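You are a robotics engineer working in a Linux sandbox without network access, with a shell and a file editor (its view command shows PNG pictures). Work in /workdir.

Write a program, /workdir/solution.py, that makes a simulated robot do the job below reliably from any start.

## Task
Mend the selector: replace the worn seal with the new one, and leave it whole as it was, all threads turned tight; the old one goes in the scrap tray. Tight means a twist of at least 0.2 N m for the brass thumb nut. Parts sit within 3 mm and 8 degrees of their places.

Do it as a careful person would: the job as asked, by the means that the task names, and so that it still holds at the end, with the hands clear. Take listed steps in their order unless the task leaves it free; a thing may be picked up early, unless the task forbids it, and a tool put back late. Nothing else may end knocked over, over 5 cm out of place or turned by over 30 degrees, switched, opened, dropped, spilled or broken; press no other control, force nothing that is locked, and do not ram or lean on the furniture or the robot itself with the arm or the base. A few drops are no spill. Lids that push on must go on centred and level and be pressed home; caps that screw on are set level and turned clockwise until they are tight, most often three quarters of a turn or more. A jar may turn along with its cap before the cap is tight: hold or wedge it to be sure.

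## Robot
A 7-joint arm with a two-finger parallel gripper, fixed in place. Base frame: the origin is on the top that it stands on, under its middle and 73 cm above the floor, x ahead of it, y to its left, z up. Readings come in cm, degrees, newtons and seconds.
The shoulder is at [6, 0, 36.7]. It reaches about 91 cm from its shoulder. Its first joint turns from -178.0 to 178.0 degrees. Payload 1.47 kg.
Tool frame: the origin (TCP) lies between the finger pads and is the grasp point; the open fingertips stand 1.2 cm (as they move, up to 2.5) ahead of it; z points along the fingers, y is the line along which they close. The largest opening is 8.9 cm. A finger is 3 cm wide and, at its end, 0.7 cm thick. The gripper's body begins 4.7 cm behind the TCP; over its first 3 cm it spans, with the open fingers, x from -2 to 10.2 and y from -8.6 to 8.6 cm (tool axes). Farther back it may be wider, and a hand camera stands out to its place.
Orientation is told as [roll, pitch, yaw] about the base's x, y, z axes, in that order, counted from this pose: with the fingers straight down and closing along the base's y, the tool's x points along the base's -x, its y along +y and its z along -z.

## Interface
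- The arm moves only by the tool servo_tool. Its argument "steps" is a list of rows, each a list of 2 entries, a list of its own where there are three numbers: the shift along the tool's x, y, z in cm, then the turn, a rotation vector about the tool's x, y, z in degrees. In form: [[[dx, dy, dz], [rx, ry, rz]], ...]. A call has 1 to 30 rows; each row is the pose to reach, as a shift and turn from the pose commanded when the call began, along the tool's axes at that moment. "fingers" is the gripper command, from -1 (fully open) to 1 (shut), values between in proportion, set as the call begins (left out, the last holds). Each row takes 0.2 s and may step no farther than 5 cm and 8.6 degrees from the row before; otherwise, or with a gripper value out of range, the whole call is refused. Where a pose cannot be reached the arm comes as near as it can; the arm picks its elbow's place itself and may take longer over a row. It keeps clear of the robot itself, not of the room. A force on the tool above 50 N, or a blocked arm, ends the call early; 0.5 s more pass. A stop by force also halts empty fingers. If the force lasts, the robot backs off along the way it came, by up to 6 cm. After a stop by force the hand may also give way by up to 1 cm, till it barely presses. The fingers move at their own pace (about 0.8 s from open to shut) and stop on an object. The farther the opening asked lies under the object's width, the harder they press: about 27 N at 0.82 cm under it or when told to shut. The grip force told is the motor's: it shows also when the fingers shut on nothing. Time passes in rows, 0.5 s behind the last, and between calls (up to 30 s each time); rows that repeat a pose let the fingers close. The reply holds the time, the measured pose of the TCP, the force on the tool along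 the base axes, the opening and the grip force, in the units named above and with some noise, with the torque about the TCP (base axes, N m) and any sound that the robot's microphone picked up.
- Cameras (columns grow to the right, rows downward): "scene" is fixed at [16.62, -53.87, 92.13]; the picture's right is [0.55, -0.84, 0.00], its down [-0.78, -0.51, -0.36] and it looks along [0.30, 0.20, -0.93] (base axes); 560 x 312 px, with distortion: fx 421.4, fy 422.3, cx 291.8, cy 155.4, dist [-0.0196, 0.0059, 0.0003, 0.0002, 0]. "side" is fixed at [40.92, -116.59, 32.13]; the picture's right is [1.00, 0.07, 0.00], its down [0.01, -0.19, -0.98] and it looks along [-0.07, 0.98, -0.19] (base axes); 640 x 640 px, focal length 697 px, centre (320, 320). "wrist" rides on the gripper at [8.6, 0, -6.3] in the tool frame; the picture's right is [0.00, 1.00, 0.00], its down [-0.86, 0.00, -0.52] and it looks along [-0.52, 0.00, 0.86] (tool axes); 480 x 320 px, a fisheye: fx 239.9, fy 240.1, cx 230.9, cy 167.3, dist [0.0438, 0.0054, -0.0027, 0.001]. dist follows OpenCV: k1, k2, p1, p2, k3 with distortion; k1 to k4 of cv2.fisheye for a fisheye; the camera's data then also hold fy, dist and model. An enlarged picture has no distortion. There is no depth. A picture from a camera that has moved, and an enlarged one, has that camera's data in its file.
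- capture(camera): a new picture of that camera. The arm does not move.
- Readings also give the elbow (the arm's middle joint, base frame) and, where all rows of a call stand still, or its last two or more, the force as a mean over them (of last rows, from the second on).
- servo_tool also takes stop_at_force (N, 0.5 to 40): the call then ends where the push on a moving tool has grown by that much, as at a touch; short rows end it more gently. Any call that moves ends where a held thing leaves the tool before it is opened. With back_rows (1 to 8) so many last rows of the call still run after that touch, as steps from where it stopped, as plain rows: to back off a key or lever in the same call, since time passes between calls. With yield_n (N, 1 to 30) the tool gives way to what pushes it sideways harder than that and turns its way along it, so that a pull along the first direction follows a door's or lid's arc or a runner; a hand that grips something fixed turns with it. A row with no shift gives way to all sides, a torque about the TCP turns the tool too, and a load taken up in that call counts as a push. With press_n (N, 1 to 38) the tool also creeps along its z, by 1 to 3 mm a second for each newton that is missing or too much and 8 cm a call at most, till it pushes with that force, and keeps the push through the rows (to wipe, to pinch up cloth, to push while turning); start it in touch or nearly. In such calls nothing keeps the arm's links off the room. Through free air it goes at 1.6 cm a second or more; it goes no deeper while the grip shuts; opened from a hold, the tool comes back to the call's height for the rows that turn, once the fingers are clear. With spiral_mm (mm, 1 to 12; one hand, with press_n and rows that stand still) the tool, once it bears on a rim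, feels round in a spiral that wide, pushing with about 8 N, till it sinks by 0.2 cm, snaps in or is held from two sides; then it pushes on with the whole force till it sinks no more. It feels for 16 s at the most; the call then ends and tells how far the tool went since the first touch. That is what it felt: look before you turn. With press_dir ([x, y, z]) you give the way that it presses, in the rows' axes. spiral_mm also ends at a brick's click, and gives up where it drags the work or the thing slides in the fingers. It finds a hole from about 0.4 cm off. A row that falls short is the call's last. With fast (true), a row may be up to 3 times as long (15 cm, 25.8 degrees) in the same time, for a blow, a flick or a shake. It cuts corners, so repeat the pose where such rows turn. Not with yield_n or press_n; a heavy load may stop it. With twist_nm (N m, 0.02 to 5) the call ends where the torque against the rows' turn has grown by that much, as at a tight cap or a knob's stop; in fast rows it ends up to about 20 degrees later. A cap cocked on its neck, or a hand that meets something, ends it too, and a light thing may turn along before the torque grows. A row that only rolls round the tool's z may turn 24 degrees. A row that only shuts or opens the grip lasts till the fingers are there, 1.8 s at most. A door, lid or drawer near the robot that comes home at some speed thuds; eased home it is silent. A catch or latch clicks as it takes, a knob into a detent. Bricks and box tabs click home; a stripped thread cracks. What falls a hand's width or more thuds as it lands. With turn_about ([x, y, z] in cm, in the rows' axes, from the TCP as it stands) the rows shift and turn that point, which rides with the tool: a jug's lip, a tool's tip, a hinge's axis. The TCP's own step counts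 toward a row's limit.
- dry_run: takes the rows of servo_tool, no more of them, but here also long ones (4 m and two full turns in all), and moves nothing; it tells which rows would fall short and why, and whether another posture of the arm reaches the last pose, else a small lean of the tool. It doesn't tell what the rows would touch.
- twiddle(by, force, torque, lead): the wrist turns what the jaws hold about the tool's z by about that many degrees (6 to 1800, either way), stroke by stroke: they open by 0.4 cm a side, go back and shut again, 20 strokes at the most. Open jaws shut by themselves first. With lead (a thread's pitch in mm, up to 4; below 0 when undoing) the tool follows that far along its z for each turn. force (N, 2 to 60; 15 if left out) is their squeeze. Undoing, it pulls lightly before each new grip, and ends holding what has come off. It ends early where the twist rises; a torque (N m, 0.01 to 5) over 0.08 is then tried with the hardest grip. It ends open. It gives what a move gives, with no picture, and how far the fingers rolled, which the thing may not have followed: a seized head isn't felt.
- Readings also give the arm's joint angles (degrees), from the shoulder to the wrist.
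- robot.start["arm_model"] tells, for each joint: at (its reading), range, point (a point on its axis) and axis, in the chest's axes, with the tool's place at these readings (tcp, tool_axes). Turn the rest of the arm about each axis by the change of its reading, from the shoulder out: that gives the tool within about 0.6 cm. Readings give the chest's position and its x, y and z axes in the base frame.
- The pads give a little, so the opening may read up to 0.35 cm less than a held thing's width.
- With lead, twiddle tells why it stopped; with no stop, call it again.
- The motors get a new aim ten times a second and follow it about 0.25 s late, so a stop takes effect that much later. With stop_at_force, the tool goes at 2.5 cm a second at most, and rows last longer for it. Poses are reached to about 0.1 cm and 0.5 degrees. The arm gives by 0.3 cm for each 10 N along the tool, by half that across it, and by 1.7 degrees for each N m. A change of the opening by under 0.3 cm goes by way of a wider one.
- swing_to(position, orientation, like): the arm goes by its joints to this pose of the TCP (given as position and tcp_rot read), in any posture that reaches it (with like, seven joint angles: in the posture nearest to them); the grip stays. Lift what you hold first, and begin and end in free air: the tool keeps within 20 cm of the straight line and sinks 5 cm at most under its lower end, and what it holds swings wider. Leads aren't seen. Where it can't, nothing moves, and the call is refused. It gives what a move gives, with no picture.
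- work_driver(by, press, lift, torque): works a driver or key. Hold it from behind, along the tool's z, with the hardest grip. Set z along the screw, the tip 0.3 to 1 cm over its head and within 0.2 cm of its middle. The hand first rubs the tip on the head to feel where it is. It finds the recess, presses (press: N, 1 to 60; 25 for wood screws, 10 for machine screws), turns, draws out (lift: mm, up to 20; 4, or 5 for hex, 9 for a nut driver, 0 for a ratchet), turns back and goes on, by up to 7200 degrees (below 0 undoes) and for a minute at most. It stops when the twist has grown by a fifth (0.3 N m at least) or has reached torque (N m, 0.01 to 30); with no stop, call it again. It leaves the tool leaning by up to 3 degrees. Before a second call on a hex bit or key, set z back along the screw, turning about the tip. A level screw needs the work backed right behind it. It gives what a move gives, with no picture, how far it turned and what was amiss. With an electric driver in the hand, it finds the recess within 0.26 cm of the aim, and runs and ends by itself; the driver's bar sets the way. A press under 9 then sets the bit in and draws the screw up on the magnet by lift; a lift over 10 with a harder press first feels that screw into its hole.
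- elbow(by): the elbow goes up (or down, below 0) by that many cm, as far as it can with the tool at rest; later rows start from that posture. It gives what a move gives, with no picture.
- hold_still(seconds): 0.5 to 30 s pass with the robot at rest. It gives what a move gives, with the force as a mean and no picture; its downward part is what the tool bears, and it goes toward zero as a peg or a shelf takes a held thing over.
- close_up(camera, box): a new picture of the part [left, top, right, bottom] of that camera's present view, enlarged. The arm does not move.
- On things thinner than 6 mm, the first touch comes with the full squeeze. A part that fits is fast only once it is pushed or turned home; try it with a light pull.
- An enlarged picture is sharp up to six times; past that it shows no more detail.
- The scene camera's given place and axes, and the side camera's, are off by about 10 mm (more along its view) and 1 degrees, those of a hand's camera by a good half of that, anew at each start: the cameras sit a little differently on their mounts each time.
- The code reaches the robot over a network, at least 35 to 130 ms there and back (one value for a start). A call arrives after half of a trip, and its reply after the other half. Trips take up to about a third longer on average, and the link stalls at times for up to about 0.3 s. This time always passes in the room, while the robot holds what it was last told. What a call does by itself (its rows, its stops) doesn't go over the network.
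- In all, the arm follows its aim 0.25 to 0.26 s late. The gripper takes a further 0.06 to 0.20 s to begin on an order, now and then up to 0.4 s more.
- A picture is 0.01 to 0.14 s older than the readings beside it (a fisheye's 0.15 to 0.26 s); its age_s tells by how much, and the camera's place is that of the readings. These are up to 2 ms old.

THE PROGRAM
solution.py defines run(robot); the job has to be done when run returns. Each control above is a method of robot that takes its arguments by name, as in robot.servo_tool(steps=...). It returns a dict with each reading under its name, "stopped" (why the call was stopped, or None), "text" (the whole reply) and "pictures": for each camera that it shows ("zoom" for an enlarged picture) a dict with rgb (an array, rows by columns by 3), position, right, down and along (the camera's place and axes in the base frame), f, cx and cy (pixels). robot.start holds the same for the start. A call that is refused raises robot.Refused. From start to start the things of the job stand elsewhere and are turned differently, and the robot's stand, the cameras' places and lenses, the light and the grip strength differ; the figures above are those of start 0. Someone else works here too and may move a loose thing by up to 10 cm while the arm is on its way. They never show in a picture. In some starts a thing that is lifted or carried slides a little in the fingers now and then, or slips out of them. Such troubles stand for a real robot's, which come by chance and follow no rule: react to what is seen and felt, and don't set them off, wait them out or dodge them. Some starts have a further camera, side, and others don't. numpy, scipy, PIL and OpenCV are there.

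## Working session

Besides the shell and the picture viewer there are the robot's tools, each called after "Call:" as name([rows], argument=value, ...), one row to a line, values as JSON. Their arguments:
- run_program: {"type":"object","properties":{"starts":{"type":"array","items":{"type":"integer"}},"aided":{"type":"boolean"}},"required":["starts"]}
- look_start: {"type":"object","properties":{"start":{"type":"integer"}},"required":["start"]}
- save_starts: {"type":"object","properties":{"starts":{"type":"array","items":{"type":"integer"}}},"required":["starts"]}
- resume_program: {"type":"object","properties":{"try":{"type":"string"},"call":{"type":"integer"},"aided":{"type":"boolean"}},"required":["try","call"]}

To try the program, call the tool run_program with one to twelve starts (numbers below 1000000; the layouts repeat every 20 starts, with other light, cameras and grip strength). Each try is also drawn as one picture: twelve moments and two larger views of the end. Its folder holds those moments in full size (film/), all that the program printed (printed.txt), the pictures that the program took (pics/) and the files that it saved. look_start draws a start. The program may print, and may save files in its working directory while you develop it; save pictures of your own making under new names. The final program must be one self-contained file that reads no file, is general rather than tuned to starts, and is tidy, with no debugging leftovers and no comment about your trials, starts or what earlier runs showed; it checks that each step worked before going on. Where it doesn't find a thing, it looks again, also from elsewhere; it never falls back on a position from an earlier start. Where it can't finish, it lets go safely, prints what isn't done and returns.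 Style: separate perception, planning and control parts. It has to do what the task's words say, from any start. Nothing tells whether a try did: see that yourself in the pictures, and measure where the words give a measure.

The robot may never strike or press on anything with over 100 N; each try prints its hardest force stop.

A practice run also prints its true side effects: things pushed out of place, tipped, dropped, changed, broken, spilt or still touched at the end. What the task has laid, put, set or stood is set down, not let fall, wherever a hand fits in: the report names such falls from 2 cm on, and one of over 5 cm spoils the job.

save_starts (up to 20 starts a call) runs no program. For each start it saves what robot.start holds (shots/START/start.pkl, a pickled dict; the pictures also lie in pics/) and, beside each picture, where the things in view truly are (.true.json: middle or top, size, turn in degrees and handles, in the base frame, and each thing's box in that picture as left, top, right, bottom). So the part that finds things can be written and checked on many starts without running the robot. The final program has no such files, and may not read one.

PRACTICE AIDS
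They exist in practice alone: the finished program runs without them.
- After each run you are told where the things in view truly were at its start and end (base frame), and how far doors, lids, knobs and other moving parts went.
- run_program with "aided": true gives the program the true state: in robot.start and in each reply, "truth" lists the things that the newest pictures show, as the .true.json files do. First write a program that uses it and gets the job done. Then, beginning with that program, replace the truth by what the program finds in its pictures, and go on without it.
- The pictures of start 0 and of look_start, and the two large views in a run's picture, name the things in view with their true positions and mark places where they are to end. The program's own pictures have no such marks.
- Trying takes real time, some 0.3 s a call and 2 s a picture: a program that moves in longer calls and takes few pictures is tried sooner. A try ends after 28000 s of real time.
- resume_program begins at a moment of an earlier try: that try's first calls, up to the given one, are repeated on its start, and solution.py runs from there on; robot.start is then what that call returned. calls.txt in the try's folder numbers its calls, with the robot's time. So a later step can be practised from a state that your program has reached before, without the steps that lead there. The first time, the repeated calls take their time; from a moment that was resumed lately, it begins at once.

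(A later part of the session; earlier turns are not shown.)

View /workdir/v/m_scene0.png

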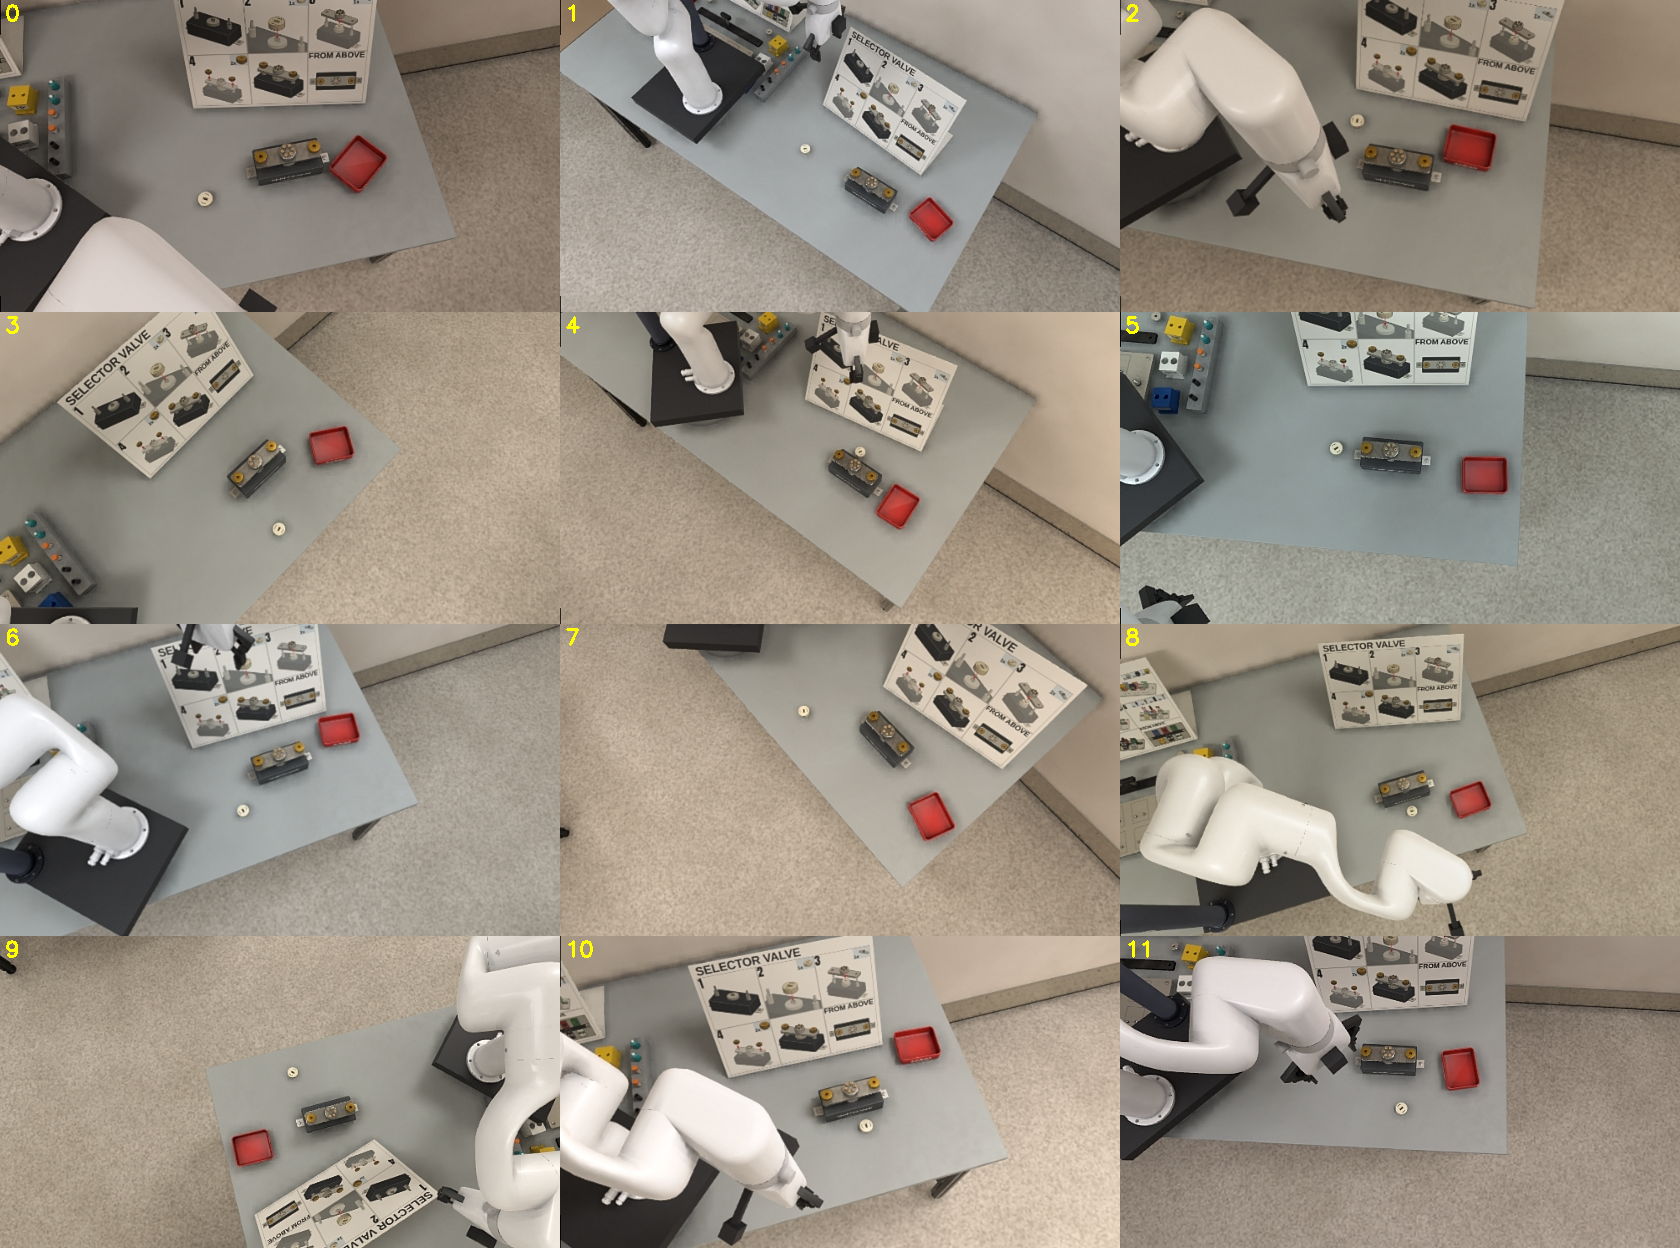

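View /workdir/v/m_side0.png

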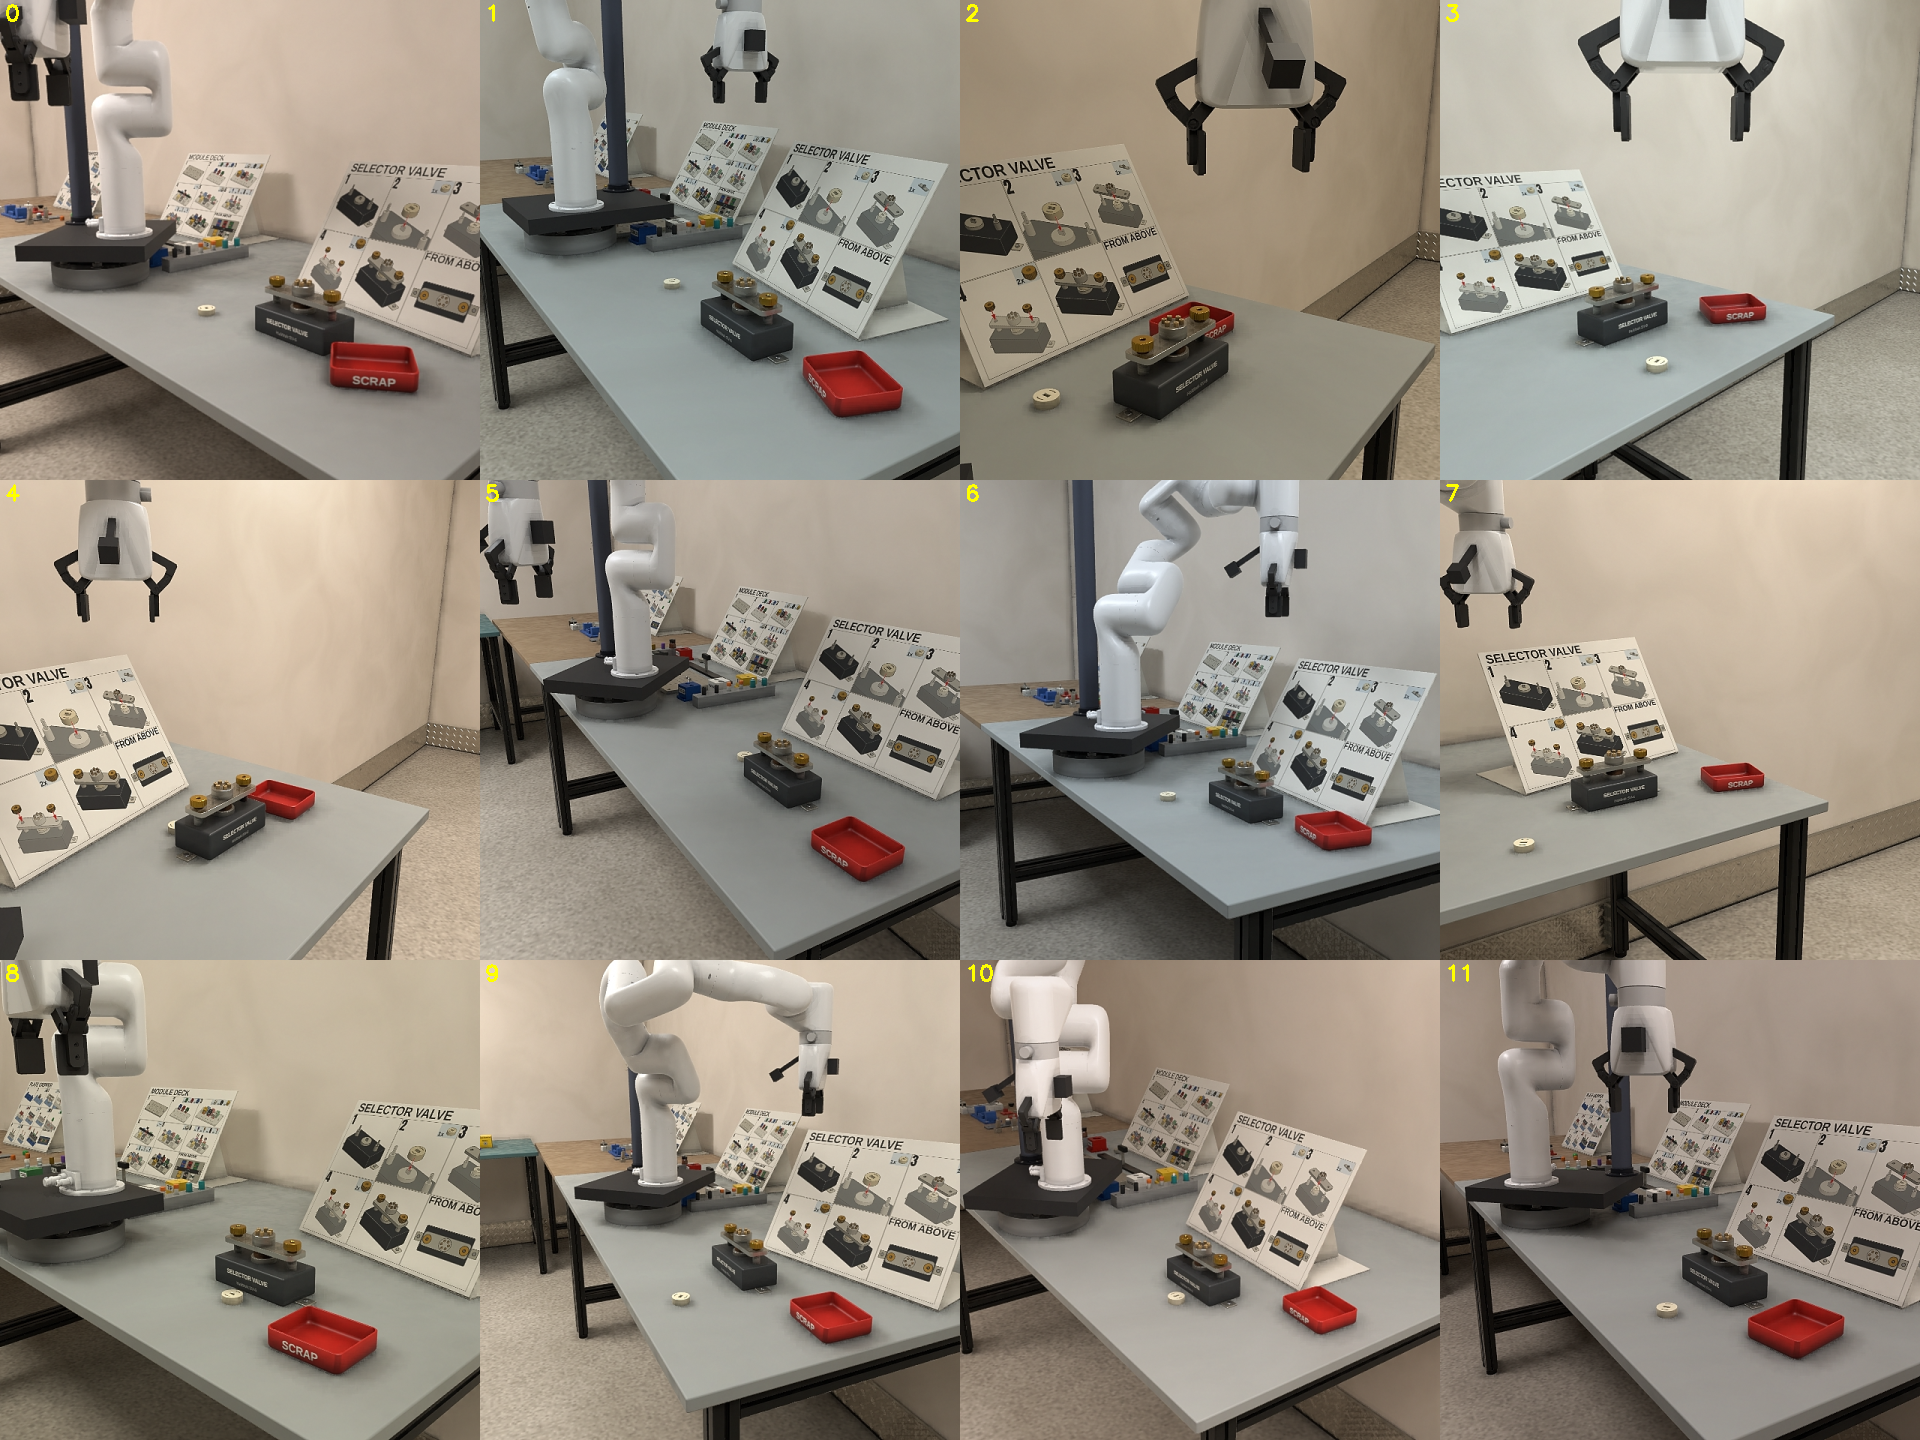

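```bash
cd /workdir; cat > lib0.py <<'E'
import numpy as np, cv2, pickle
from scipy.spatial.transform import Rotation as Rot
R0=np.diag([-1.,1,-1])
def rot_of(rpy): return Rot.from_euler('xyz',rpy,degrees=True).as_matrix()@R0
def down(yaw): return rot_of([0,0,yaw])
class Arm:
    def __init__(s,robot):
        s.r=robot; s.last=robot.start
    @property
    def p(s): return np.array(s.last['position'])
    @property
    def R(s): return rot_of(s.last['tcp_rot'])
    def call(s,name,**k):
        r=getattr(s.r,name)(**k)
        if 'position' in r: s.last=r
        return r
    def move(s,p=None,R=None,step=4,rstep=8,hold=0,**k):
        p0,Ra=s.p,s.R
        p=p0 if p is None else np.array(p,float); R=Ra if R is None else R
        d=Ra.T@(p-p0); w=Rot.from_matrix(Ra.T@R).as_rotvec(degrees=True)
        n=max(1,int(np.ceil(max(np.linalg.norm(d)/step,np.linalg.norm(w)/rstep))))
        rows=[[(d*i/n).tolist(),(w*i/n).tolist()] for i in range(1,n+1)]
        rows+= [rows[-1]]*hold
        return s.call('servo_tool',steps=rows,**k)
def thing(r,name): return [t for t in r['truth'] if t['name']==name]
def show(tag,r): print('##',tag,'|',r['text'].replace('\n',' ; ').split('; elbow')[0], '|', r['stopped'], r['text'].split('chest axes')[-1][55:], list(r.get('pictures',{})))
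E
cat lib0.py > solution.py; cat >> solution.py <<'E'
def run(robot):
    a=Arm(robot)
    print(robot.start['truth'])
    print([x for x in dir(robot) if not x.startswith('_')])
    r=robot.close_up(camera='scene',box=[55,0,260,170]); print(r['text']); print({k:v for k,v in r['pictures']['zoom'].items() if k!='rgb'}, r['pictures']['zoom']['rgb'].shape)
    c=np.array(thing(robot.start,'stator head')[0]['centre'])
    r=a.move([c[0],c[1],30],down(-45)); show('m',r); print(r['text']); print(r.keys())
    r=a.move([c[0],c[1],14],down(45)); show('m',r)
    r=a.call('capture',camera='wrist'); show('c',r)
    r=a.call('close_up',camera='wrist',box=[110,40,360,220]); show('c',r);print({k:v for k,v in r['pictures']['zoom'].items() if k!='rgb'}, r['pictures']['zoom']['rgb'].shape)
    r=a.call('close_up',camera='side',box=[170,340,320,480])
    r=a.move([c[0],c[1],14],down(-45)); show('m',r)
    r=a.call('close_up',camera='wrist',box=[110,20,360,240])
    s=np.array(thing(robot.start,'new seal')[0]['centre'])
    r=a.move([s[0],s[1],14],down(-45)); show('m',r)
    r=a.move([s[0],s[1],5],down(-45)); show('m',r)
    r=a.call('close_up',camera='wrist',box=[180,80,280,180])
E
```

```text
(no output)
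```

Call:
run_program(starts=[3], aided=true)

```text
start 3: the program ran to its end; ended at 12 s after 11 calls; force stops 0; side effects: none; picture: runs/002_start3/film.png
truly, at the start (base frame, cm): new seal middle [32.5, -45.2, 0.6], turned 151.0 degrees; stator head middle [48.4, -39.2, 8.0], turned -45.0 degrees; brass thumb nut middle [44.3, -35.1, 8.1], turned -45.0 degrees; brass thumb nut middle [52.5, -43.3, 8.1], turned -45.0 degrees; worn seal middle [48.4, -39.2, 5.9], turned -45.0 degrees; scrap tray top [55.3, -59.5, 0.4], turned -78.0 degrees
truly, at the end (base frame, cm): new seal middle [32.5, -45.2, 0.6], turned 151.0 degrees; stator head middle [48.4, -39.2, 8.0], turned -45.0 degrees; brass thumb nut middle [44.3, -35.1, 8.1], turned -45.0 degrees; brass thumb nut middle [52.5, -43.3, 8.1], turned -45.0 degrees; worn seal middle [48.4, -39.2, 5.9], turned -45.0 degrees; scrap tray top [55.3, -59.5, 0.4], turned -78.0 degrees; scrap tray middle [55.3, -59.5, 1.4], turned -78.0 degrees
ray([ 0.0012, -1.    ,  0.    ]), 'down': array([-0.9583, -0.0011, -0.2857]), 'along': array([ 2.857e-01,  3.000e-04, -9.583e-01]), 'f': 659.3, 'cx': 526.5, 'cy': 285.1, 'age_s': 0.063} (312, 560, 3)
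## m | time: 3.0 ; position: [48.59, -39.32, 30.12] ; tcp_rot: [0.2, 0.0, -44.8] ; wrist_force: [-0.6, 0.2, -0.3] ; moment: [0.01, 0.03, -0.02] ; finger_gap: 8.89 ; gripper_force: 0.2 ; joint angles: [-22.1, 24.1, -25.2, 91.9, 11.2, 66.4, 175.0]  | None 1.0]] []
time: 3.0
position: [48.59, -39.32, 30.12]
tcp_rot: [0.2, 0.0, -44.8]
wrist_force: [-0.6, 0.2, -0.3]
moment: [0.01, 0.03, -0.02]
finger_gap: 8.89
gripper_force: 0.2
joint angles: [-22.1, 24.1, -25.2, 91.9, 11.2, 66.4, 175.0]
elbow: [20.25, -8.52, 61.86]
joints allow a turn about the tool's z of: [0.0, -360.0]
chest position: [-0.0, 0.02, 36.68]
chest axes: [[1.0, 0.0002, 0.0], [-0.0002, 1.0, 0.0], [0.0, 0.0, 1.0]]
dict_keys(['stopped', 'text', 'time', 'position', 'tcp_rot', 'wrist_force', 'moment', 'finger_gap', 'gripper_force', 'joint angles', 'elbow', "joints allow a turn about the tool's z of", 'chest position', 'chest axes', 'truth', 'pictures'])
## m | time: 6.1 ; position: [48.16, -39.15, 13.95] ; tcp_rot: [0.3, 0.2, 44.9] ; wrist_force: [0.5, -0.1, -0.2] ; moment: [0.01, 0.0, 0.02] ; finger_gap: 8.89 ; gripper_force: 0.0 ; joint angles: [-35.0, 34.4, -8.9, 102.2, 7.0, 44.3, 87.8]  | None  []
## c | taken | None  ['wrist']
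## c | 1.61 times; it has an f, cx and cy of its own | None  ['zoom']
{'position': array([ 42.07, -45.28,  20.35]), 'right': array([-0.7051,  0.7091,  0.004 ]), 'down': array([0.6099, 0.6035, 0.5137]), 'along': array([ 0.3618,  0.3646, -0.858 ]), 'f': 385.9, 'cx': 230.4, 'cy': 315.7, 'age_s': 0.199} (480, 480, 3)
## m | time: 9.3 ; position: [48.38, -39.23, 13.93] ; tcp_rot: [0.1, -0.2, -45.0] ; wrist_force: [-0.6, 0.1, -0.4] ; moment: [0.01, 0.01, -0.03] ; finger_gap: 8.89 ; gripper_force: 0.1 ; joint angles: [-20.5, 37.3, -25.5, 101.4, 21.5, 45.9, 168.4]  | None  []
## m | time: 11.0 ; position: [32.62, -45.13, 14.04] ; tcp_rot: [0.0, -0.3, -44.9] ; wrist_force: [-0.3, 0.9, -0.1] ; moment: [0.02, -0.01, 0.02] ; finger_gap: 8.89 ; gripper_force: 0.1 ; joint angles: [-32.2, 29.1, -28.6, 115.5, 21.3, 40.2, 150.7]  | None  []
## m | time: 12.2 ; position: [32.53, -45.1, 5.14] ; tcp_rot: [0.0, 0.1, -45.0] ; wrist_force: [0.7, 0.1, -0.3] ; moment: [0.02, -0.03, -0.02] ; finger_gap: 8.89 ; gripper_force: 0.1 ; joint angles: [-36.5, 41.0, -22.6, 113.5, 29.1, 31.1, 145.6]  | None  []
```

```bash
cd /workdir; ls -R runs/002_start3; cat runs/002_start3/calls.txt | cut -c1-200; head -c 2500 runs/002_start3/printed.txt
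cat > mont.py <<'E'
import sys,glob,cv2,numpy as np
def montage(files,out,cols=3,size=(640,480),label=True):
    ims=[]
    for f in files:
        im=cv2.imread(f) if isinstance(f,str) else f
        s=min(size[0]/im.shape[1],size[1]/im.shape[0])
        im=cv2.resize(im,None,fx=s,fy=s,interpolation=cv2.INTER_CUBIC if s>1 else cv2.INTER_AREA)
        c=np.zeros((size[1],size[0],3),np.uint8); c[:im.shape[0],:im.shape[1]]=im[:size[1],:size[0]]
        if isinstance(f,str) and label: cv2.putText(c,'/'.join(f.split('/')[-3:]).replace('pics/',''),(4,14),0,.45,(0,255,255),1)
        ims.append(c)
    while len(ims)%cols: ims.append(np.zeros_like(ims[0]))
    cv2.imwrite(out,np.vstack([np.hstack(ims[i:i+cols]) for i in range(0,len(ims),cols)]))
if __name__=='__main__':
    montage(sys.argv[5:],sys.argv[1],int(sys.argv[2]),(int(sys.argv[3]),int(sys.argv[4])))
E
python3 mont.py v/a.png 3 640 640 runs/002_start3/pics/*.png
```

```text
runs/002_start3:
calls.txt
film
film.png
pics
printed.txt
solution.py

runs/002_start3/film:
00_0s.png
01_0s.png
02_6s.png
03_6s.png
04_6s.png
05_6s.png
06_12s.png
07_12s.png
08_12s.png
09_12s.png
10_12s.png
11_12s.png

runs/002_start3/pics:
000_scene.json
000_scene.png
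000_side.json
000_side.png
000_wrist.json
000_wrist.png
001_zoom.json
001_zoom.png
005_wrist.json
005_wrist.png
006_zoom.json
006_zoom.png
007_zoom.json
007_zoom.png
009_zoom.json
009_zoom.png
013_zoom.json
013_zoom.png
1 0.1 s close_up
2 3.0 s servo_tool
3 6.1 s servo_tool
4 6.2 s capture
5 6.2 s close_up
6 6.3 s close_up
7 9.3 s servo_tool
8 9.4 s close_up
9 11.0 s servo_tool
10 12.2 s servo_tool
11 12.2 s close_up
[{'name': 'new seal', 'centre': [32.5, -45.2, 0.6], 'size': [3.2, 3.2, 1.2], 'yaw': 151.0, 'tilt': 0, 'foot_top_z': [0.0, 1.2]}, {'name': 'stator head', 'centre': [48.4, -39.2, 8.0], 'size': [14.4, 4.0, 3.0], 'yaw': -45.0, 'tilt': 0, 'foot_top_z': [6.5, 9.5]}, {'name': 'brass thumb nut', 'centre': [44.3, -35.1, 8.1], 'size': [2.5, 2.5, 1.6], 'yaw': -45.0, 'tilt': 0, 'foot_top_z': [7.3, 8.9]}, {'name': 'brass thumb nut', 'centre': [52.5, -43.3, 8.1], 'size': [2.5, 2.5, 1.6], 'yaw': -45.0, 'tilt': 0, 'foot_top_z': [7.3, 8.9]}, {'name': 'worn seal', 'centre': [48.4, -39.2, 5.9], 'size': [3.2, 3.2, 1.2], 'yaw': -45.0, 'tilt': 0, 'foot_top_z': [5.3, 6.5]}, {'name': 'scrap tray', 'top': [55.3, -59.5, 0.4], 'size': [10.0, 8.0], 'yaw': -78.0}]
['Refused', 'start']
1.82 times; it has an f, cx and cy of its own
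{'position': array([ 19.38, -48.06,  96.94]), 'right': array([ 0.0012, -1.    ,  0.    ]), 'down': array([-0.9583, -0.0011, -0.2857]), 'along': array([ 2.857e-01,  3.000e-04, -9.583e-01]), 'f': 659.3, 'cx': 526.5, 'cy': 285.1, 'age_s': 0.063} (312, 560, 3)
## m | time: 3.0 ; position: [48.59, -39.32, 30.12] ; tcp_rot: [0.2, 0.0, -44.8] ; wrist_force: [-0.6, 0.2, -0.3] ; moment: [0.01, 0.03, -0.02] ; finger_gap: 8.89 ; gripper_force: 0.2 ; joint angles: [-22.1, 24.1, -25.2, 91.9, 11.2, 66.4, 175.0]  | None 1.0]] []
time: 3.0
position: [48.59, -39.32, 30.12]
tcp_rot: [0.2, 0.0, -44.8]
wrist_force: [-0.6, 0.2, -0.3]
moment: [0.01, 0.03, -0.02]
finger_gap: 8.89
gripper_force: 0.2
joint angles: [-22.1, 24.1, -25.2, 91.9, 11.2, 66.4, 175.0]
elbow: [20.25, -8.52, 61.86]
joints allow a turn about the tool's z of: [0.0, -360.0]
chest position: [-0.0, 0.02, 36.68]
chest axes: [[1.0, 0.0002, 0.0], [-0.0002, 1.0, 0.0], [0.0, 0.0, 1.0]]
dict_keys(['stopped', 'text', 'time', 'position', 'tcp_rot', 'wrist_force', 'moment', 'finger_gap', 'gripper_force', 'joint angles', 'elbow', "joints allow a turn about the tool's z of", 'chest position', 'chest axes', 'truth', 'pictures'])
## m | time: 6.1 ; position: [48.16, -39.15, 13.95] ; tcp_rot: [0.3, 0.2, 44.9] ; wrist_force: [0.5, -0.1, -0.2] ; moment: [0.01, 0.0, 0.02] ; finger_gap: 8.89 ; gripper_force: 0.0 ; joint angles: [-35.0, 34.4, -8.9, 102.2, 7.0, 44.3, 87.8]  | None  []
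## c | taken | None  ['wrist']
## c | 1.61 times; it has an f, cx and cy of its own | None  ['zoom']
{'position': array([ 42.07, -45.28,  20.35]), 'right': array([-0.7051,  0.7091,  0.004 ]), 'down': array([0.6099, 0.6035, 0.5137]), 'along': array([ 0.361
```

View /workdir/v/a.png

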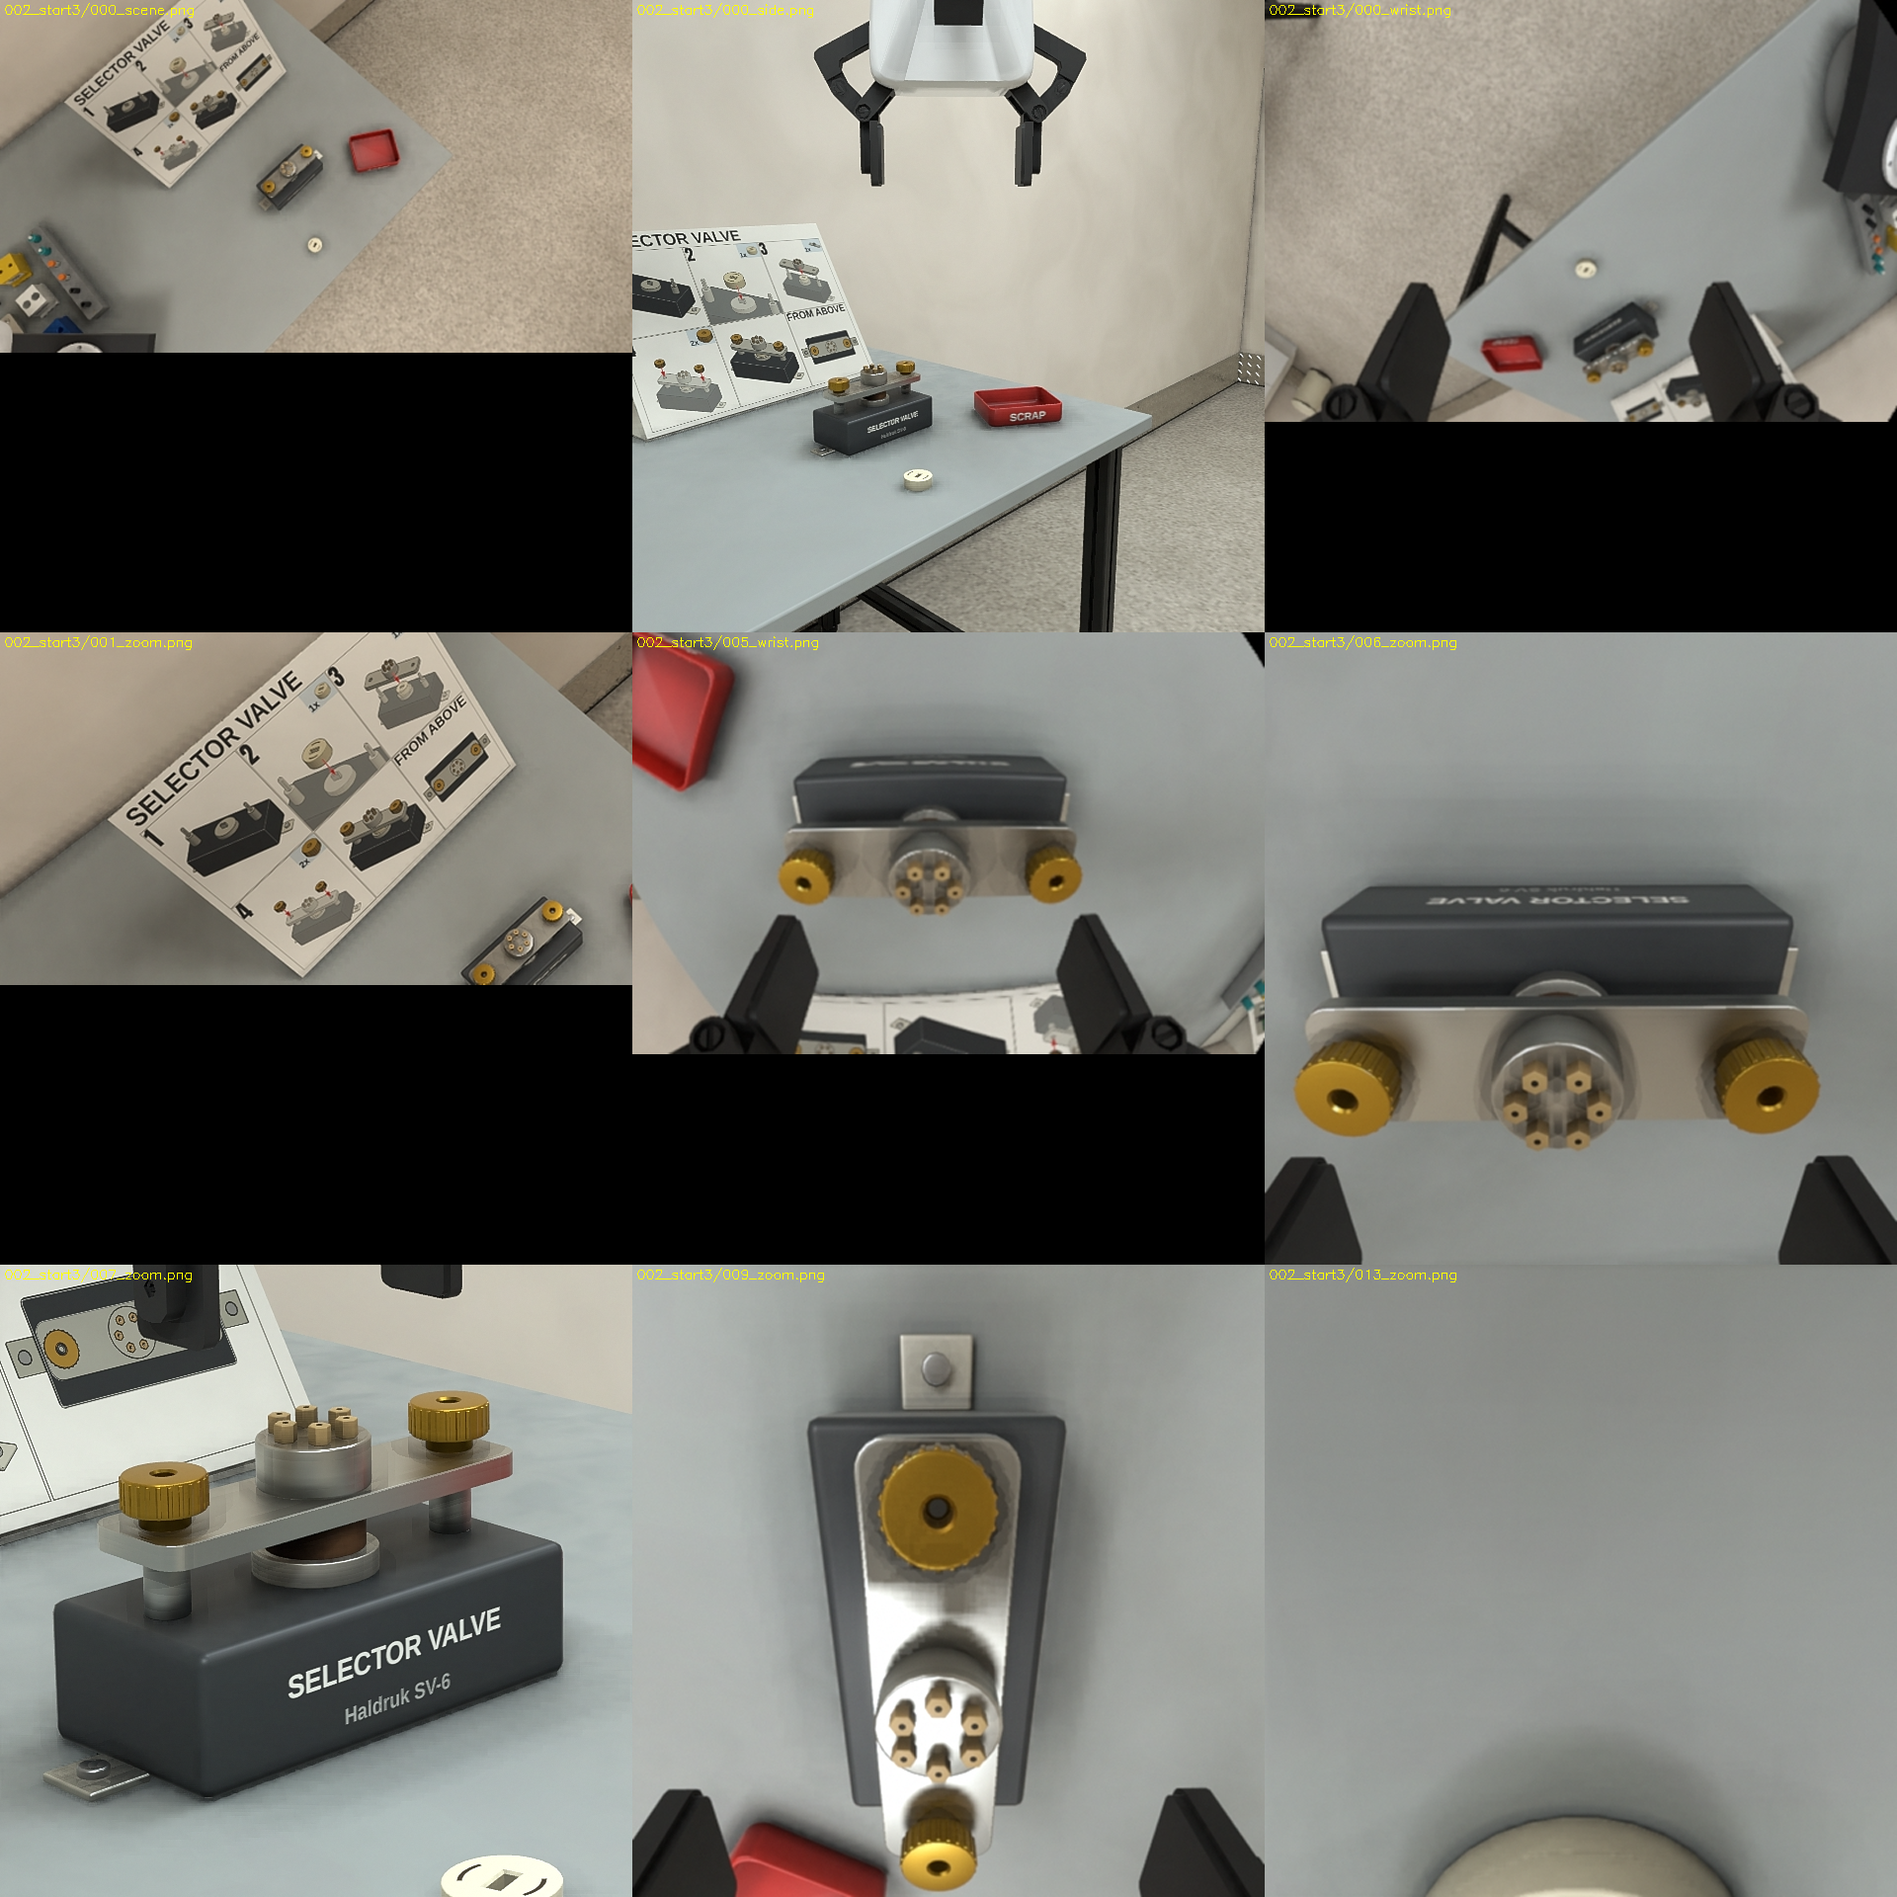

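```bash
cd /workdir; sed -i '/^def show/d' lib0.py; cat >> lib0.py <<'E'
def show(tag,r):
    L=[l for l in r['text'].split('\n') if not l.startswith(('elbow','chest','joint'))]
    print('##',tag,'|',' ; '.join(L).replace('position','p').replace('wrist_force','F').replace('finger_gap','gap').replace('gripper_force','gf'),'|',r['stopped'],'j7',r.get('joint angles',[0])[-1])
def grip(a,gap,n=1):
    return a.call('servo_tool',steps=[[[0,0,0],[0,0,0]]]*n,fingers=float(np.clip(1-2*gap/8.9,-1,1)))
def tr(a,names):
    r=a.r.capture(camera='side')
    print('   truth',[(t['name'],t.get('centre'),t['yaw'],t.get('tilt')) for t in r['truth'] if any(n in t['name'] for n in names)])
E
cat lib0.py > solution.py; cat >> solution.py <<'E'
def run(robot):
    a=Arm(robot)
    robot.close_up(camera='side',box=[50,235,160,345])
    robot.close_up(camera='side',box=[0,220,240,460])
    n=[np.array(t['centre']) for t in thing(robot.start,'brass thumb nut')]
    R=down(45)
    q=np.array([35,-35,0.])
    a.move(q+[0,0,25],R); a.move(q+[0,0,4],R)
    for g in [8.9,6,5,4,3.2,2.5,1.2,0]:
        show('grip %s'%g,grip(a,g))
        show('touch',a.move(q+[0,0,0.5],R,step=0.15,stop_at_force=3))
        show('hold',a.call('hold_still',seconds=0.5))
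        a.move(q+[0,0,4],R)
    grip(a,4.5)
    a.move(q+[0,0,14],R)
    a.move([*n[0][:2],14],R)
    show('m',a.move([*n[0][:2],10.1],R))
    show('m',a.move([*n[0][:2],10.1],R))
    robot.close_up(camera='side',box=[170,330,280,440])
    robot.capture(camera='wrist')
    for i in range(6):
        r=a.call('twiddle',by=-360,force=30,lead=-1.0);show('tw',r)
        tr(a,['nut'])
        if r['gripper_force']>3: break
    robot.close_up(camera='side',box=[170,330,280,440])
    show('m',a.move(a.p+[0,0,2],R,stop_at_force=8))
    robot.close_up(camera='side',box=[170,330,280,440])
    robot.capture(camera='wrist')
E
```

```text
(no output)
```

Call:
run_program(starts=[3], aided=true)

```text
start 3: the program ran to its end; ended at 262 s after 59 calls; force stops 0; side effects: none; picture: runs/003_start3/film.png
truly, at the start (base frame, cm): new seal middle [32.5, -45.2, 0.6], turned 151.0 degrees; stator head middle [48.4, -39.2, 8.0], turned -45.0 degrees; brass thumb nut middle [44.3, -35.1, 8.1], turned -45.0 degrees; brass thumb nut middle [52.5, -43.3, 8.1], turned -45.0 degrees; worn seal middle [48.4, -39.2, 5.9], turned -45.0 degrees; scrap tray top [55.3, -59.5, 0.4], turned -78.0 degrees
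truly, at the end (base frame, cm): new seal middle [32.5, -45.2, 0.6], turned 151.0 degrees; stator head middle [48.4, -39.3, 8.0], turned -45.0 degrees; brass thumb nut middle [44.3, -35.1, 8.7], turned -47.0 degrees; brass thumb nut middle [52.5, -43.3, 8.1], turned -45.0 degrees; worn seal middle [48.4, -39.3, 5.9], turned -45.0 degrees; scrap tray top [55.3, -59.5, 0.4], turned -78.0 degrees; scrap tray middle [55.3, -59.5, 1.4], turned -78.0 degrees; leaflet middle [68.4, -16.3, 13.3], turned -41.0 degrees
0.0, 0.5, 0.0] ; moment: [0.01, 0.0, -0.01] ; gap: 4.43 ; gf: 0.1 | None j7 99.2
## tw | time: 84.7 ; p: [44.35, -35.12, 10.26] ; tcp_rot: [0.1, 0.1, -134.7] ; F: [0.3, 0.4, 0.4] ; mean force: [-0.2, -0.04, -0.02] ; moment: [0.02, -0.02, 0.01] ; gap: 3.81 ; gf: 0.0 ; fingers rolled: -360.0 ; strokes: 3 | None j7 -67.1
   truth [('brass thumb nut', [44.3, -35.1, 8.2], -45.0, 0), ('brass thumb nut', [52.5, -43.3, 8.1], -45.0, 0)]
## tw | time: 120.5 ; p: [44.28, -35.17, 10.38] ; tcp_rot: [0.0, 0.4, -134.5] ; F: [0.2, 0.2, -0.1] ; mean force: [-0.07, -0.01, 0.08] ; moment: [0.01, -0.02, 0.01] ; gap: 3.81 ; gf: 0.0 ; fingers rolled: -360.0 ; strokes: 4 | None j7 -74.9
   truth [('brass thumb nut', [44.3, -35.1, 8.3], -45.0, 0), ('brass thumb nut', [52.5, -43.3, 8.1], -45.0, 0)]
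## tw | time: 154.1 ; p: [44.37, -35.13, 10.45] ; tcp_rot: [-0.1, 0.3, -134.5] ; F: [-1.2, 0.6, 0.4] ; mean force: [-0.19, 0.01, -0.05] ; moment: [-0.04, 0.0, -0.01] ; gap: 3.81 ; gf: 0.0 ; fingers rolled: -360.0 ; strokes: 4 | None j7 -79.1
   truth [('brass thumb nut', [44.3, -35.1, 8.4], -45.0, 0), ('brass thumb nut', [52.5, -43.3, 8.1], -45.0, 0)]
## tw | time: 189.9 ; p: [44.35, -35.15, 10.58] ; tcp_rot: [-0.6, 0.2, -134.4] ; F: [0.3, -0.3, -0.8] ; mean force: [-0.19, 0.03, 0.09] ; moment: [0.0, -0.03, 0.0] ; gap: 3.81 ; gf: 0.1 ; fingers rolled: -360.0 ; strokes: 4 | None j7 -80.6
   truth [('brass thumb nut', [44.3, -35.1, 8.5], -45.0, 0), ('brass thumb nut', [52.5, -43.3, 8.1], -45.0, 0)]
## tw | time: 223.5 ; p: [44.32, -35.23, 10.72] ; tcp_rot: [-0.9, 0.2, -134.2] ; F: [0.7, 0.2, 0.1] ; mean force: [0.0, 0.15, -0.1] ; moment: [0.0, 0.0, 0.02] ; gap: 3.81 ; gf: 0.1 ; fingers rolled: -360.0 ; strokes: 4 | None j7 -83.1
   truth [('brass thumb nut', [44.3, -35.1, 8.6], -46.0, 0), ('brass thumb nut', [52.5, -43.3, 8.1], -45.0, 0)]
## tw | time: 257.3 ; p: [44.4, -35.16, 10.87] ; tcp_rot: [-1.0, 0.3, -134.1] ; F: [0.3, 0.6, -0.4] ; mean force: [-0.23, 0.22, -0.08] ; moment: [0.0, 0.01, -0.02] ; gap: 3.81 ; gf: 0.1 ; fingers rolled: -360.0 ; strokes: 4 | None j7 -84.4
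   truth [('brass thumb nut', [44.3, -35.1, 8.7], -47.0, 0), ('brass thumb nut', [52.5, -43.3, 8.1], -45.0, 0)]
## m | time: 261.9 ; p: [44.37, -35.2, 12.33] ; tcp_rot: [-0.2, 0.3, -1.4] ; F: [-0.6, -0.2, -0.2] ; moment: [0.03, -0.06, 0.02] ; gap: 3.81 ; gf: 0.0 ; out of reach, approached as far as the arm can: row 18 (row 18: joint 7 at its end (1 is at the shoulder); short by 0.1 cm and 8.0 degrees) | None j7 -175.6
```

```bash
cd /workdir; head -26 runs/003_start3/printed.txt | cut -c1-260; python3 mont.py v/a.png 3 520 520 $(ls runs/003_start3/pics/*zoom.png) $(ls runs/003_start3/pics/*wrist.png | sed -n 2p)
```

```text
## grip 8.9 | time: 4.9 ; p: [34.93, -34.96, 4.1] ; tcp_rot: [0.0, -0.4, 44.7] ; F: [0.3, 0.0, -0.3] ; mean force: [-0.08, 0.03, 0.05] ; moment: [0.01, -0.02, 0.0] ; gap: 8.89 ; gf: 0.1 | None j7 95.0
## touch | time: 10.2 ; p: [34.96, -35.06, 1.24] ; tcp_rot: [-0.2, 0.0, 45.1] ; F: [0.1, -0.3, 1.1] ; moment: [0.06, 0.03, 0.0] ; gap: 8.89 ; gf: 0.2 ; stopped in row 23: the force on the tool changed by as much as was asked; the commanded pose now lies on the
## hold | time: 11.2 ; p: [34.94, -35.04, 1.24] ; tcp_rot: [-0.3, 0.0, 45.1] ; F: [0.8, 0.3, 0.1] ; mean force: [0.41, -0.17, 0.51] ; moment: [0.0, 0.04, -0.02] ; gap: 8.89 ; gf: 0.1 | None j7 97.1
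## grip 6 | time: 13.3 ; p: [34.92, -34.92, 3.96] ; tcp_rot: [0.2, 0.2, 45.1] ; F: [0.3, -0.8, -0.2] ; mean force: [-0.01, 0.02, 0.19] ; moment: [0.0, 0.01, 0.03] ; gap: 6.0 ; gf: 0.1 | None j7 96.1
## touch | time: 16.9 ; p: [35.04, -35.0, 2.12] ; tcp_rot: [0.1, 0.1, 45.1] ; F: [0.5, 0.8, -0.3] ; moment: [0.0, 0.02, 0.01] ; gap: 6.0 ; gf: 0.1 ; stopped in row 15: the force on the tool changed by as much as was asked; the commanded pose now lies on the ro
## hold | time: 18.0 ; p: [35.01, -34.92, 2.13] ; tcp_rot: [0.2, 0.2, 45.1] ; F: [0.7, -0.7, -0.8] ; mean force: [0.08, 0.29, 0.45] ; moment: [-0.03, -0.03, 0.01] ; gap: 6.0 ; gf: 0.2 | None j7 96.6
## grip 5 | time: 19.9 ; p: [35.02, -34.94, 4.05] ; tcp_rot: [-0.1, -0.2, 44.6] ; F: [-0.8, -0.1, -0.5] ; mean force: [0.15, 0.09, -0.08] ; moment: [0.01, 0.0, -0.01] ; gap: 5.0 ; gf: 0.1 | None j7 95.6
## touch | time: 23.2 ; p: [35.0, -35.13, 2.3] ; tcp_rot: [-0.1, -0.2, 45.1] ; F: [0.7, 0.6, 1.8] ; moment: [0.01, -0.01, -0.01] ; gap: 5.0 ; gf: 0.1 ; stopped in row 14: the force on the tool changed by as much as was asked; the commanded pose now lies on the
## hold | time: 24.3 ; p: [34.98, -35.12, 2.3] ; tcp_rot: [-0.1, -0.2, 45.1] ; F: [-0.3, -0.4, 0.5] ; mean force: [0.26, -0.19, 0.51] ; moment: [-0.02, -0.03, 0.01] ; gap: 5.0 ; gf: 0.1 | None j7 95.4
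## grip 4 | time: 26.2 ; p: [35.01, -34.81, 3.94] ; tcp_rot: [-0.1, 0.2, 45.1] ; F: [0.0, 0.0, 0.1] ; mean force: [-0.17, -0.11, -0.3] ; moment: [0.01, 0.02, 0.02] ; gap: 4.03 ; gf: 0.1 | None j7 95.4
## touch | time: 29.2 ; p: [35.02, -35.01, 2.44] ; tcp_rot: [-0.1, 0.2, 45.1] ; F: [0.3, 0.6, -0.2] ; moment: [0.0, 0.01, 0.02] ; gap: 4.03 ; gf: 0.1 ; stopped in row 12: the force on the tool changed by as much as was asked; the commanded pose now lies on the
## hold | time: 30.3 ; p: [35.02, -35.0, 2.44] ; tcp_rot: [-0.1, 0.2, 45.1] ; F: [0.1, -0.8, -0.7] ; mean force: [0.07, -0.1, 0.07] ; moment: [0.02, 0.0, -0.03] ; gap: 4.03 ; gf: 0.2 | None j7 95.6
## grip 3.2 | time: 32.2 ; p: [34.99, -35.03, 3.93] ; tcp_rot: [0.3, -0.1, 44.6] ; F: [0.1, -0.7, 0.2] ; mean force: [0.19, 0.18, 0.1] ; moment: [0.01, 0.01, -0.01] ; gap: 3.2 ; gf: 0.1 | None j7 94.7
## touch | time: 35.3 ; p: [35.06, -35.06, 2.49] ; tcp_rot: [0.2, -0.1, 45.1] ; F: [-0.4, 0.2, 0.0] ; moment: [-0.02, 0.03, -0.02] ; gap: 3.2 ; gf: 0.0 ; stopped in row 12: the force on the tool changed by as much as was asked; the commanded pose now lies on t
## hold | time: 36.4 ; p: [34.95, -35.07, 2.52] ; tcp_rot: [0.2, -0.1, 45.1] ; F: [-0.2, 1.0, 0.1] ; mean force: [-0.13, 0.27, 0.28] ; moment: [-0.02, -0.02, 0.02] ; gap: 3.2 ; gf: 0.1 | None j7 94.6
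## grip 2.5 | time: 38.1 ; p: [35.05, -34.96, 4.01] ; tcp_rot: [-0.1, 0.2, 45.1] ; F: [-0.1, 0.5, 0.5] ; mean force: [-0.16, 0.08, 0.15] ; moment: [0.01, 0.0, 0.01] ; gap: 2.45 ; gf: 0.0 | None j7 94.6
## touch | time: 41.0 ; p: [35.06, -34.96, 2.53] ; tcp_rot: [-0.1, 0.2, 45.1] ; F: [1.1, -0.5, 0.6] ; moment: [0.02, -0.01, -0.06] ; gap: 2.45 ; gf: 0.1 ; stopped in row 12: the force on the tool changed by as much as was asked; the commanded pose now lies on 
## hold | time: 42.1 ; p: [35.05, -34.96, 2.53] ; tcp_rot: [-0.1, 0.2, 45.1] ; F: [0.0, 1.1, 0.1] ; mean force: [0.04, 0.0, 0.36] ; moment: [-0.01, 0.0, 0.01] ; gap: 2.45 ; gf: 0.1 | None j7 94.9
## grip 1.2 | time: 43.9 ; p: [35.06, -34.97, 4.01] ; tcp_rot: [0.0, -0.2, 44.8] ; F: [-0.5, 0.2, -1.3] ; mean force: [0.15, 0.04, -0.16] ; moment: [0.0, 0.0, 0.01] ; gap: 1.19 ; gf: 0.1 | None j7 93.8
## touch | time: 46.9 ; p: [34.91, -35.01, 2.55] ; tcp_rot: [0.0, -0.2, 44.8] ; F: [-0.8, 0.1, 0.8] ; moment: [0.01, -0.05, -0.01] ; gap: 1.19 ; gf: 0.1 ; stopped in row 12: the force on the tool changed by as much as was asked; the commanded pose now lies on 
## hold | time: 48.0 ; p: [34.92, -35.02, 2.55] ; tcp_rot: [0.0, -0.2, 44.8] ; F: [-0.1, 0.2, 0.3] ; mean force: [-0.48, 0.23, 0.58] ; moment: [0.02, 0.01, -0.04] ; gap: 1.19 ; gf: 0.1 | None j7 93.9
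## grip 0 | time: 49.9 ; p: [35.0, -34.97, 3.99] ; tcp_rot: [0.0, -0.2, 44.8] ; F: [0.0, 0.3, 0.3] ; mean force: [-0.27, 0.01, 0.22] ; moment: [-0.02, 0.01, 0.0] ; gap: 0.01 ; gf: 20.4 | None j7 93.4
## touch | time: 53.2 ; p: [35.09, -35.1, 2.42] ; tcp_rot: [0.2, 0.1, 45.3] ; F: [0.8, 0.1, 0.8] ; moment: [0.02, 0.0, 0.0] ; gap: 0.01 ; gf: 20.6 ; stopped in row 13: the force on the tool changed by as much as was asked; the commanded pose now lies on the ro
## hold | time: 54.2 ; p: [34.99, -35.0, 2.44] ; tcp_rot: [0.2, 0.1, 45.3] ; F: [-0.2, 0.0, 0.2] ; mean force: [-0.6, 0.11, 0.15] ; moment: [-0.04, 0.01, 0.02] ; gap: 0.01 ; gf: 20.9 | None j7 93.7
## m | time: 59.4 ; p: [44.27, -35.04, 10.05] ; tcp_rot: [0.2, 0.0, 45.1] ; F: [-0.1, 0.6, 0.6] ; moment: [0.0, 0.04, 0.01] ; gap: 4.43 ; gf: 0.0 | None j7 99.2
## m | time: 60.2 ; p: [44.25, -35.04, 10.13] ; tcp_rot: [0.1, 0.0, 45.1] ; F: [0.0, 0.5, 0.0] ; moment: [0.01, 0.0, -0.01] ; gap: 4.43 ; gf: 0.1 | None j7 99.2
```

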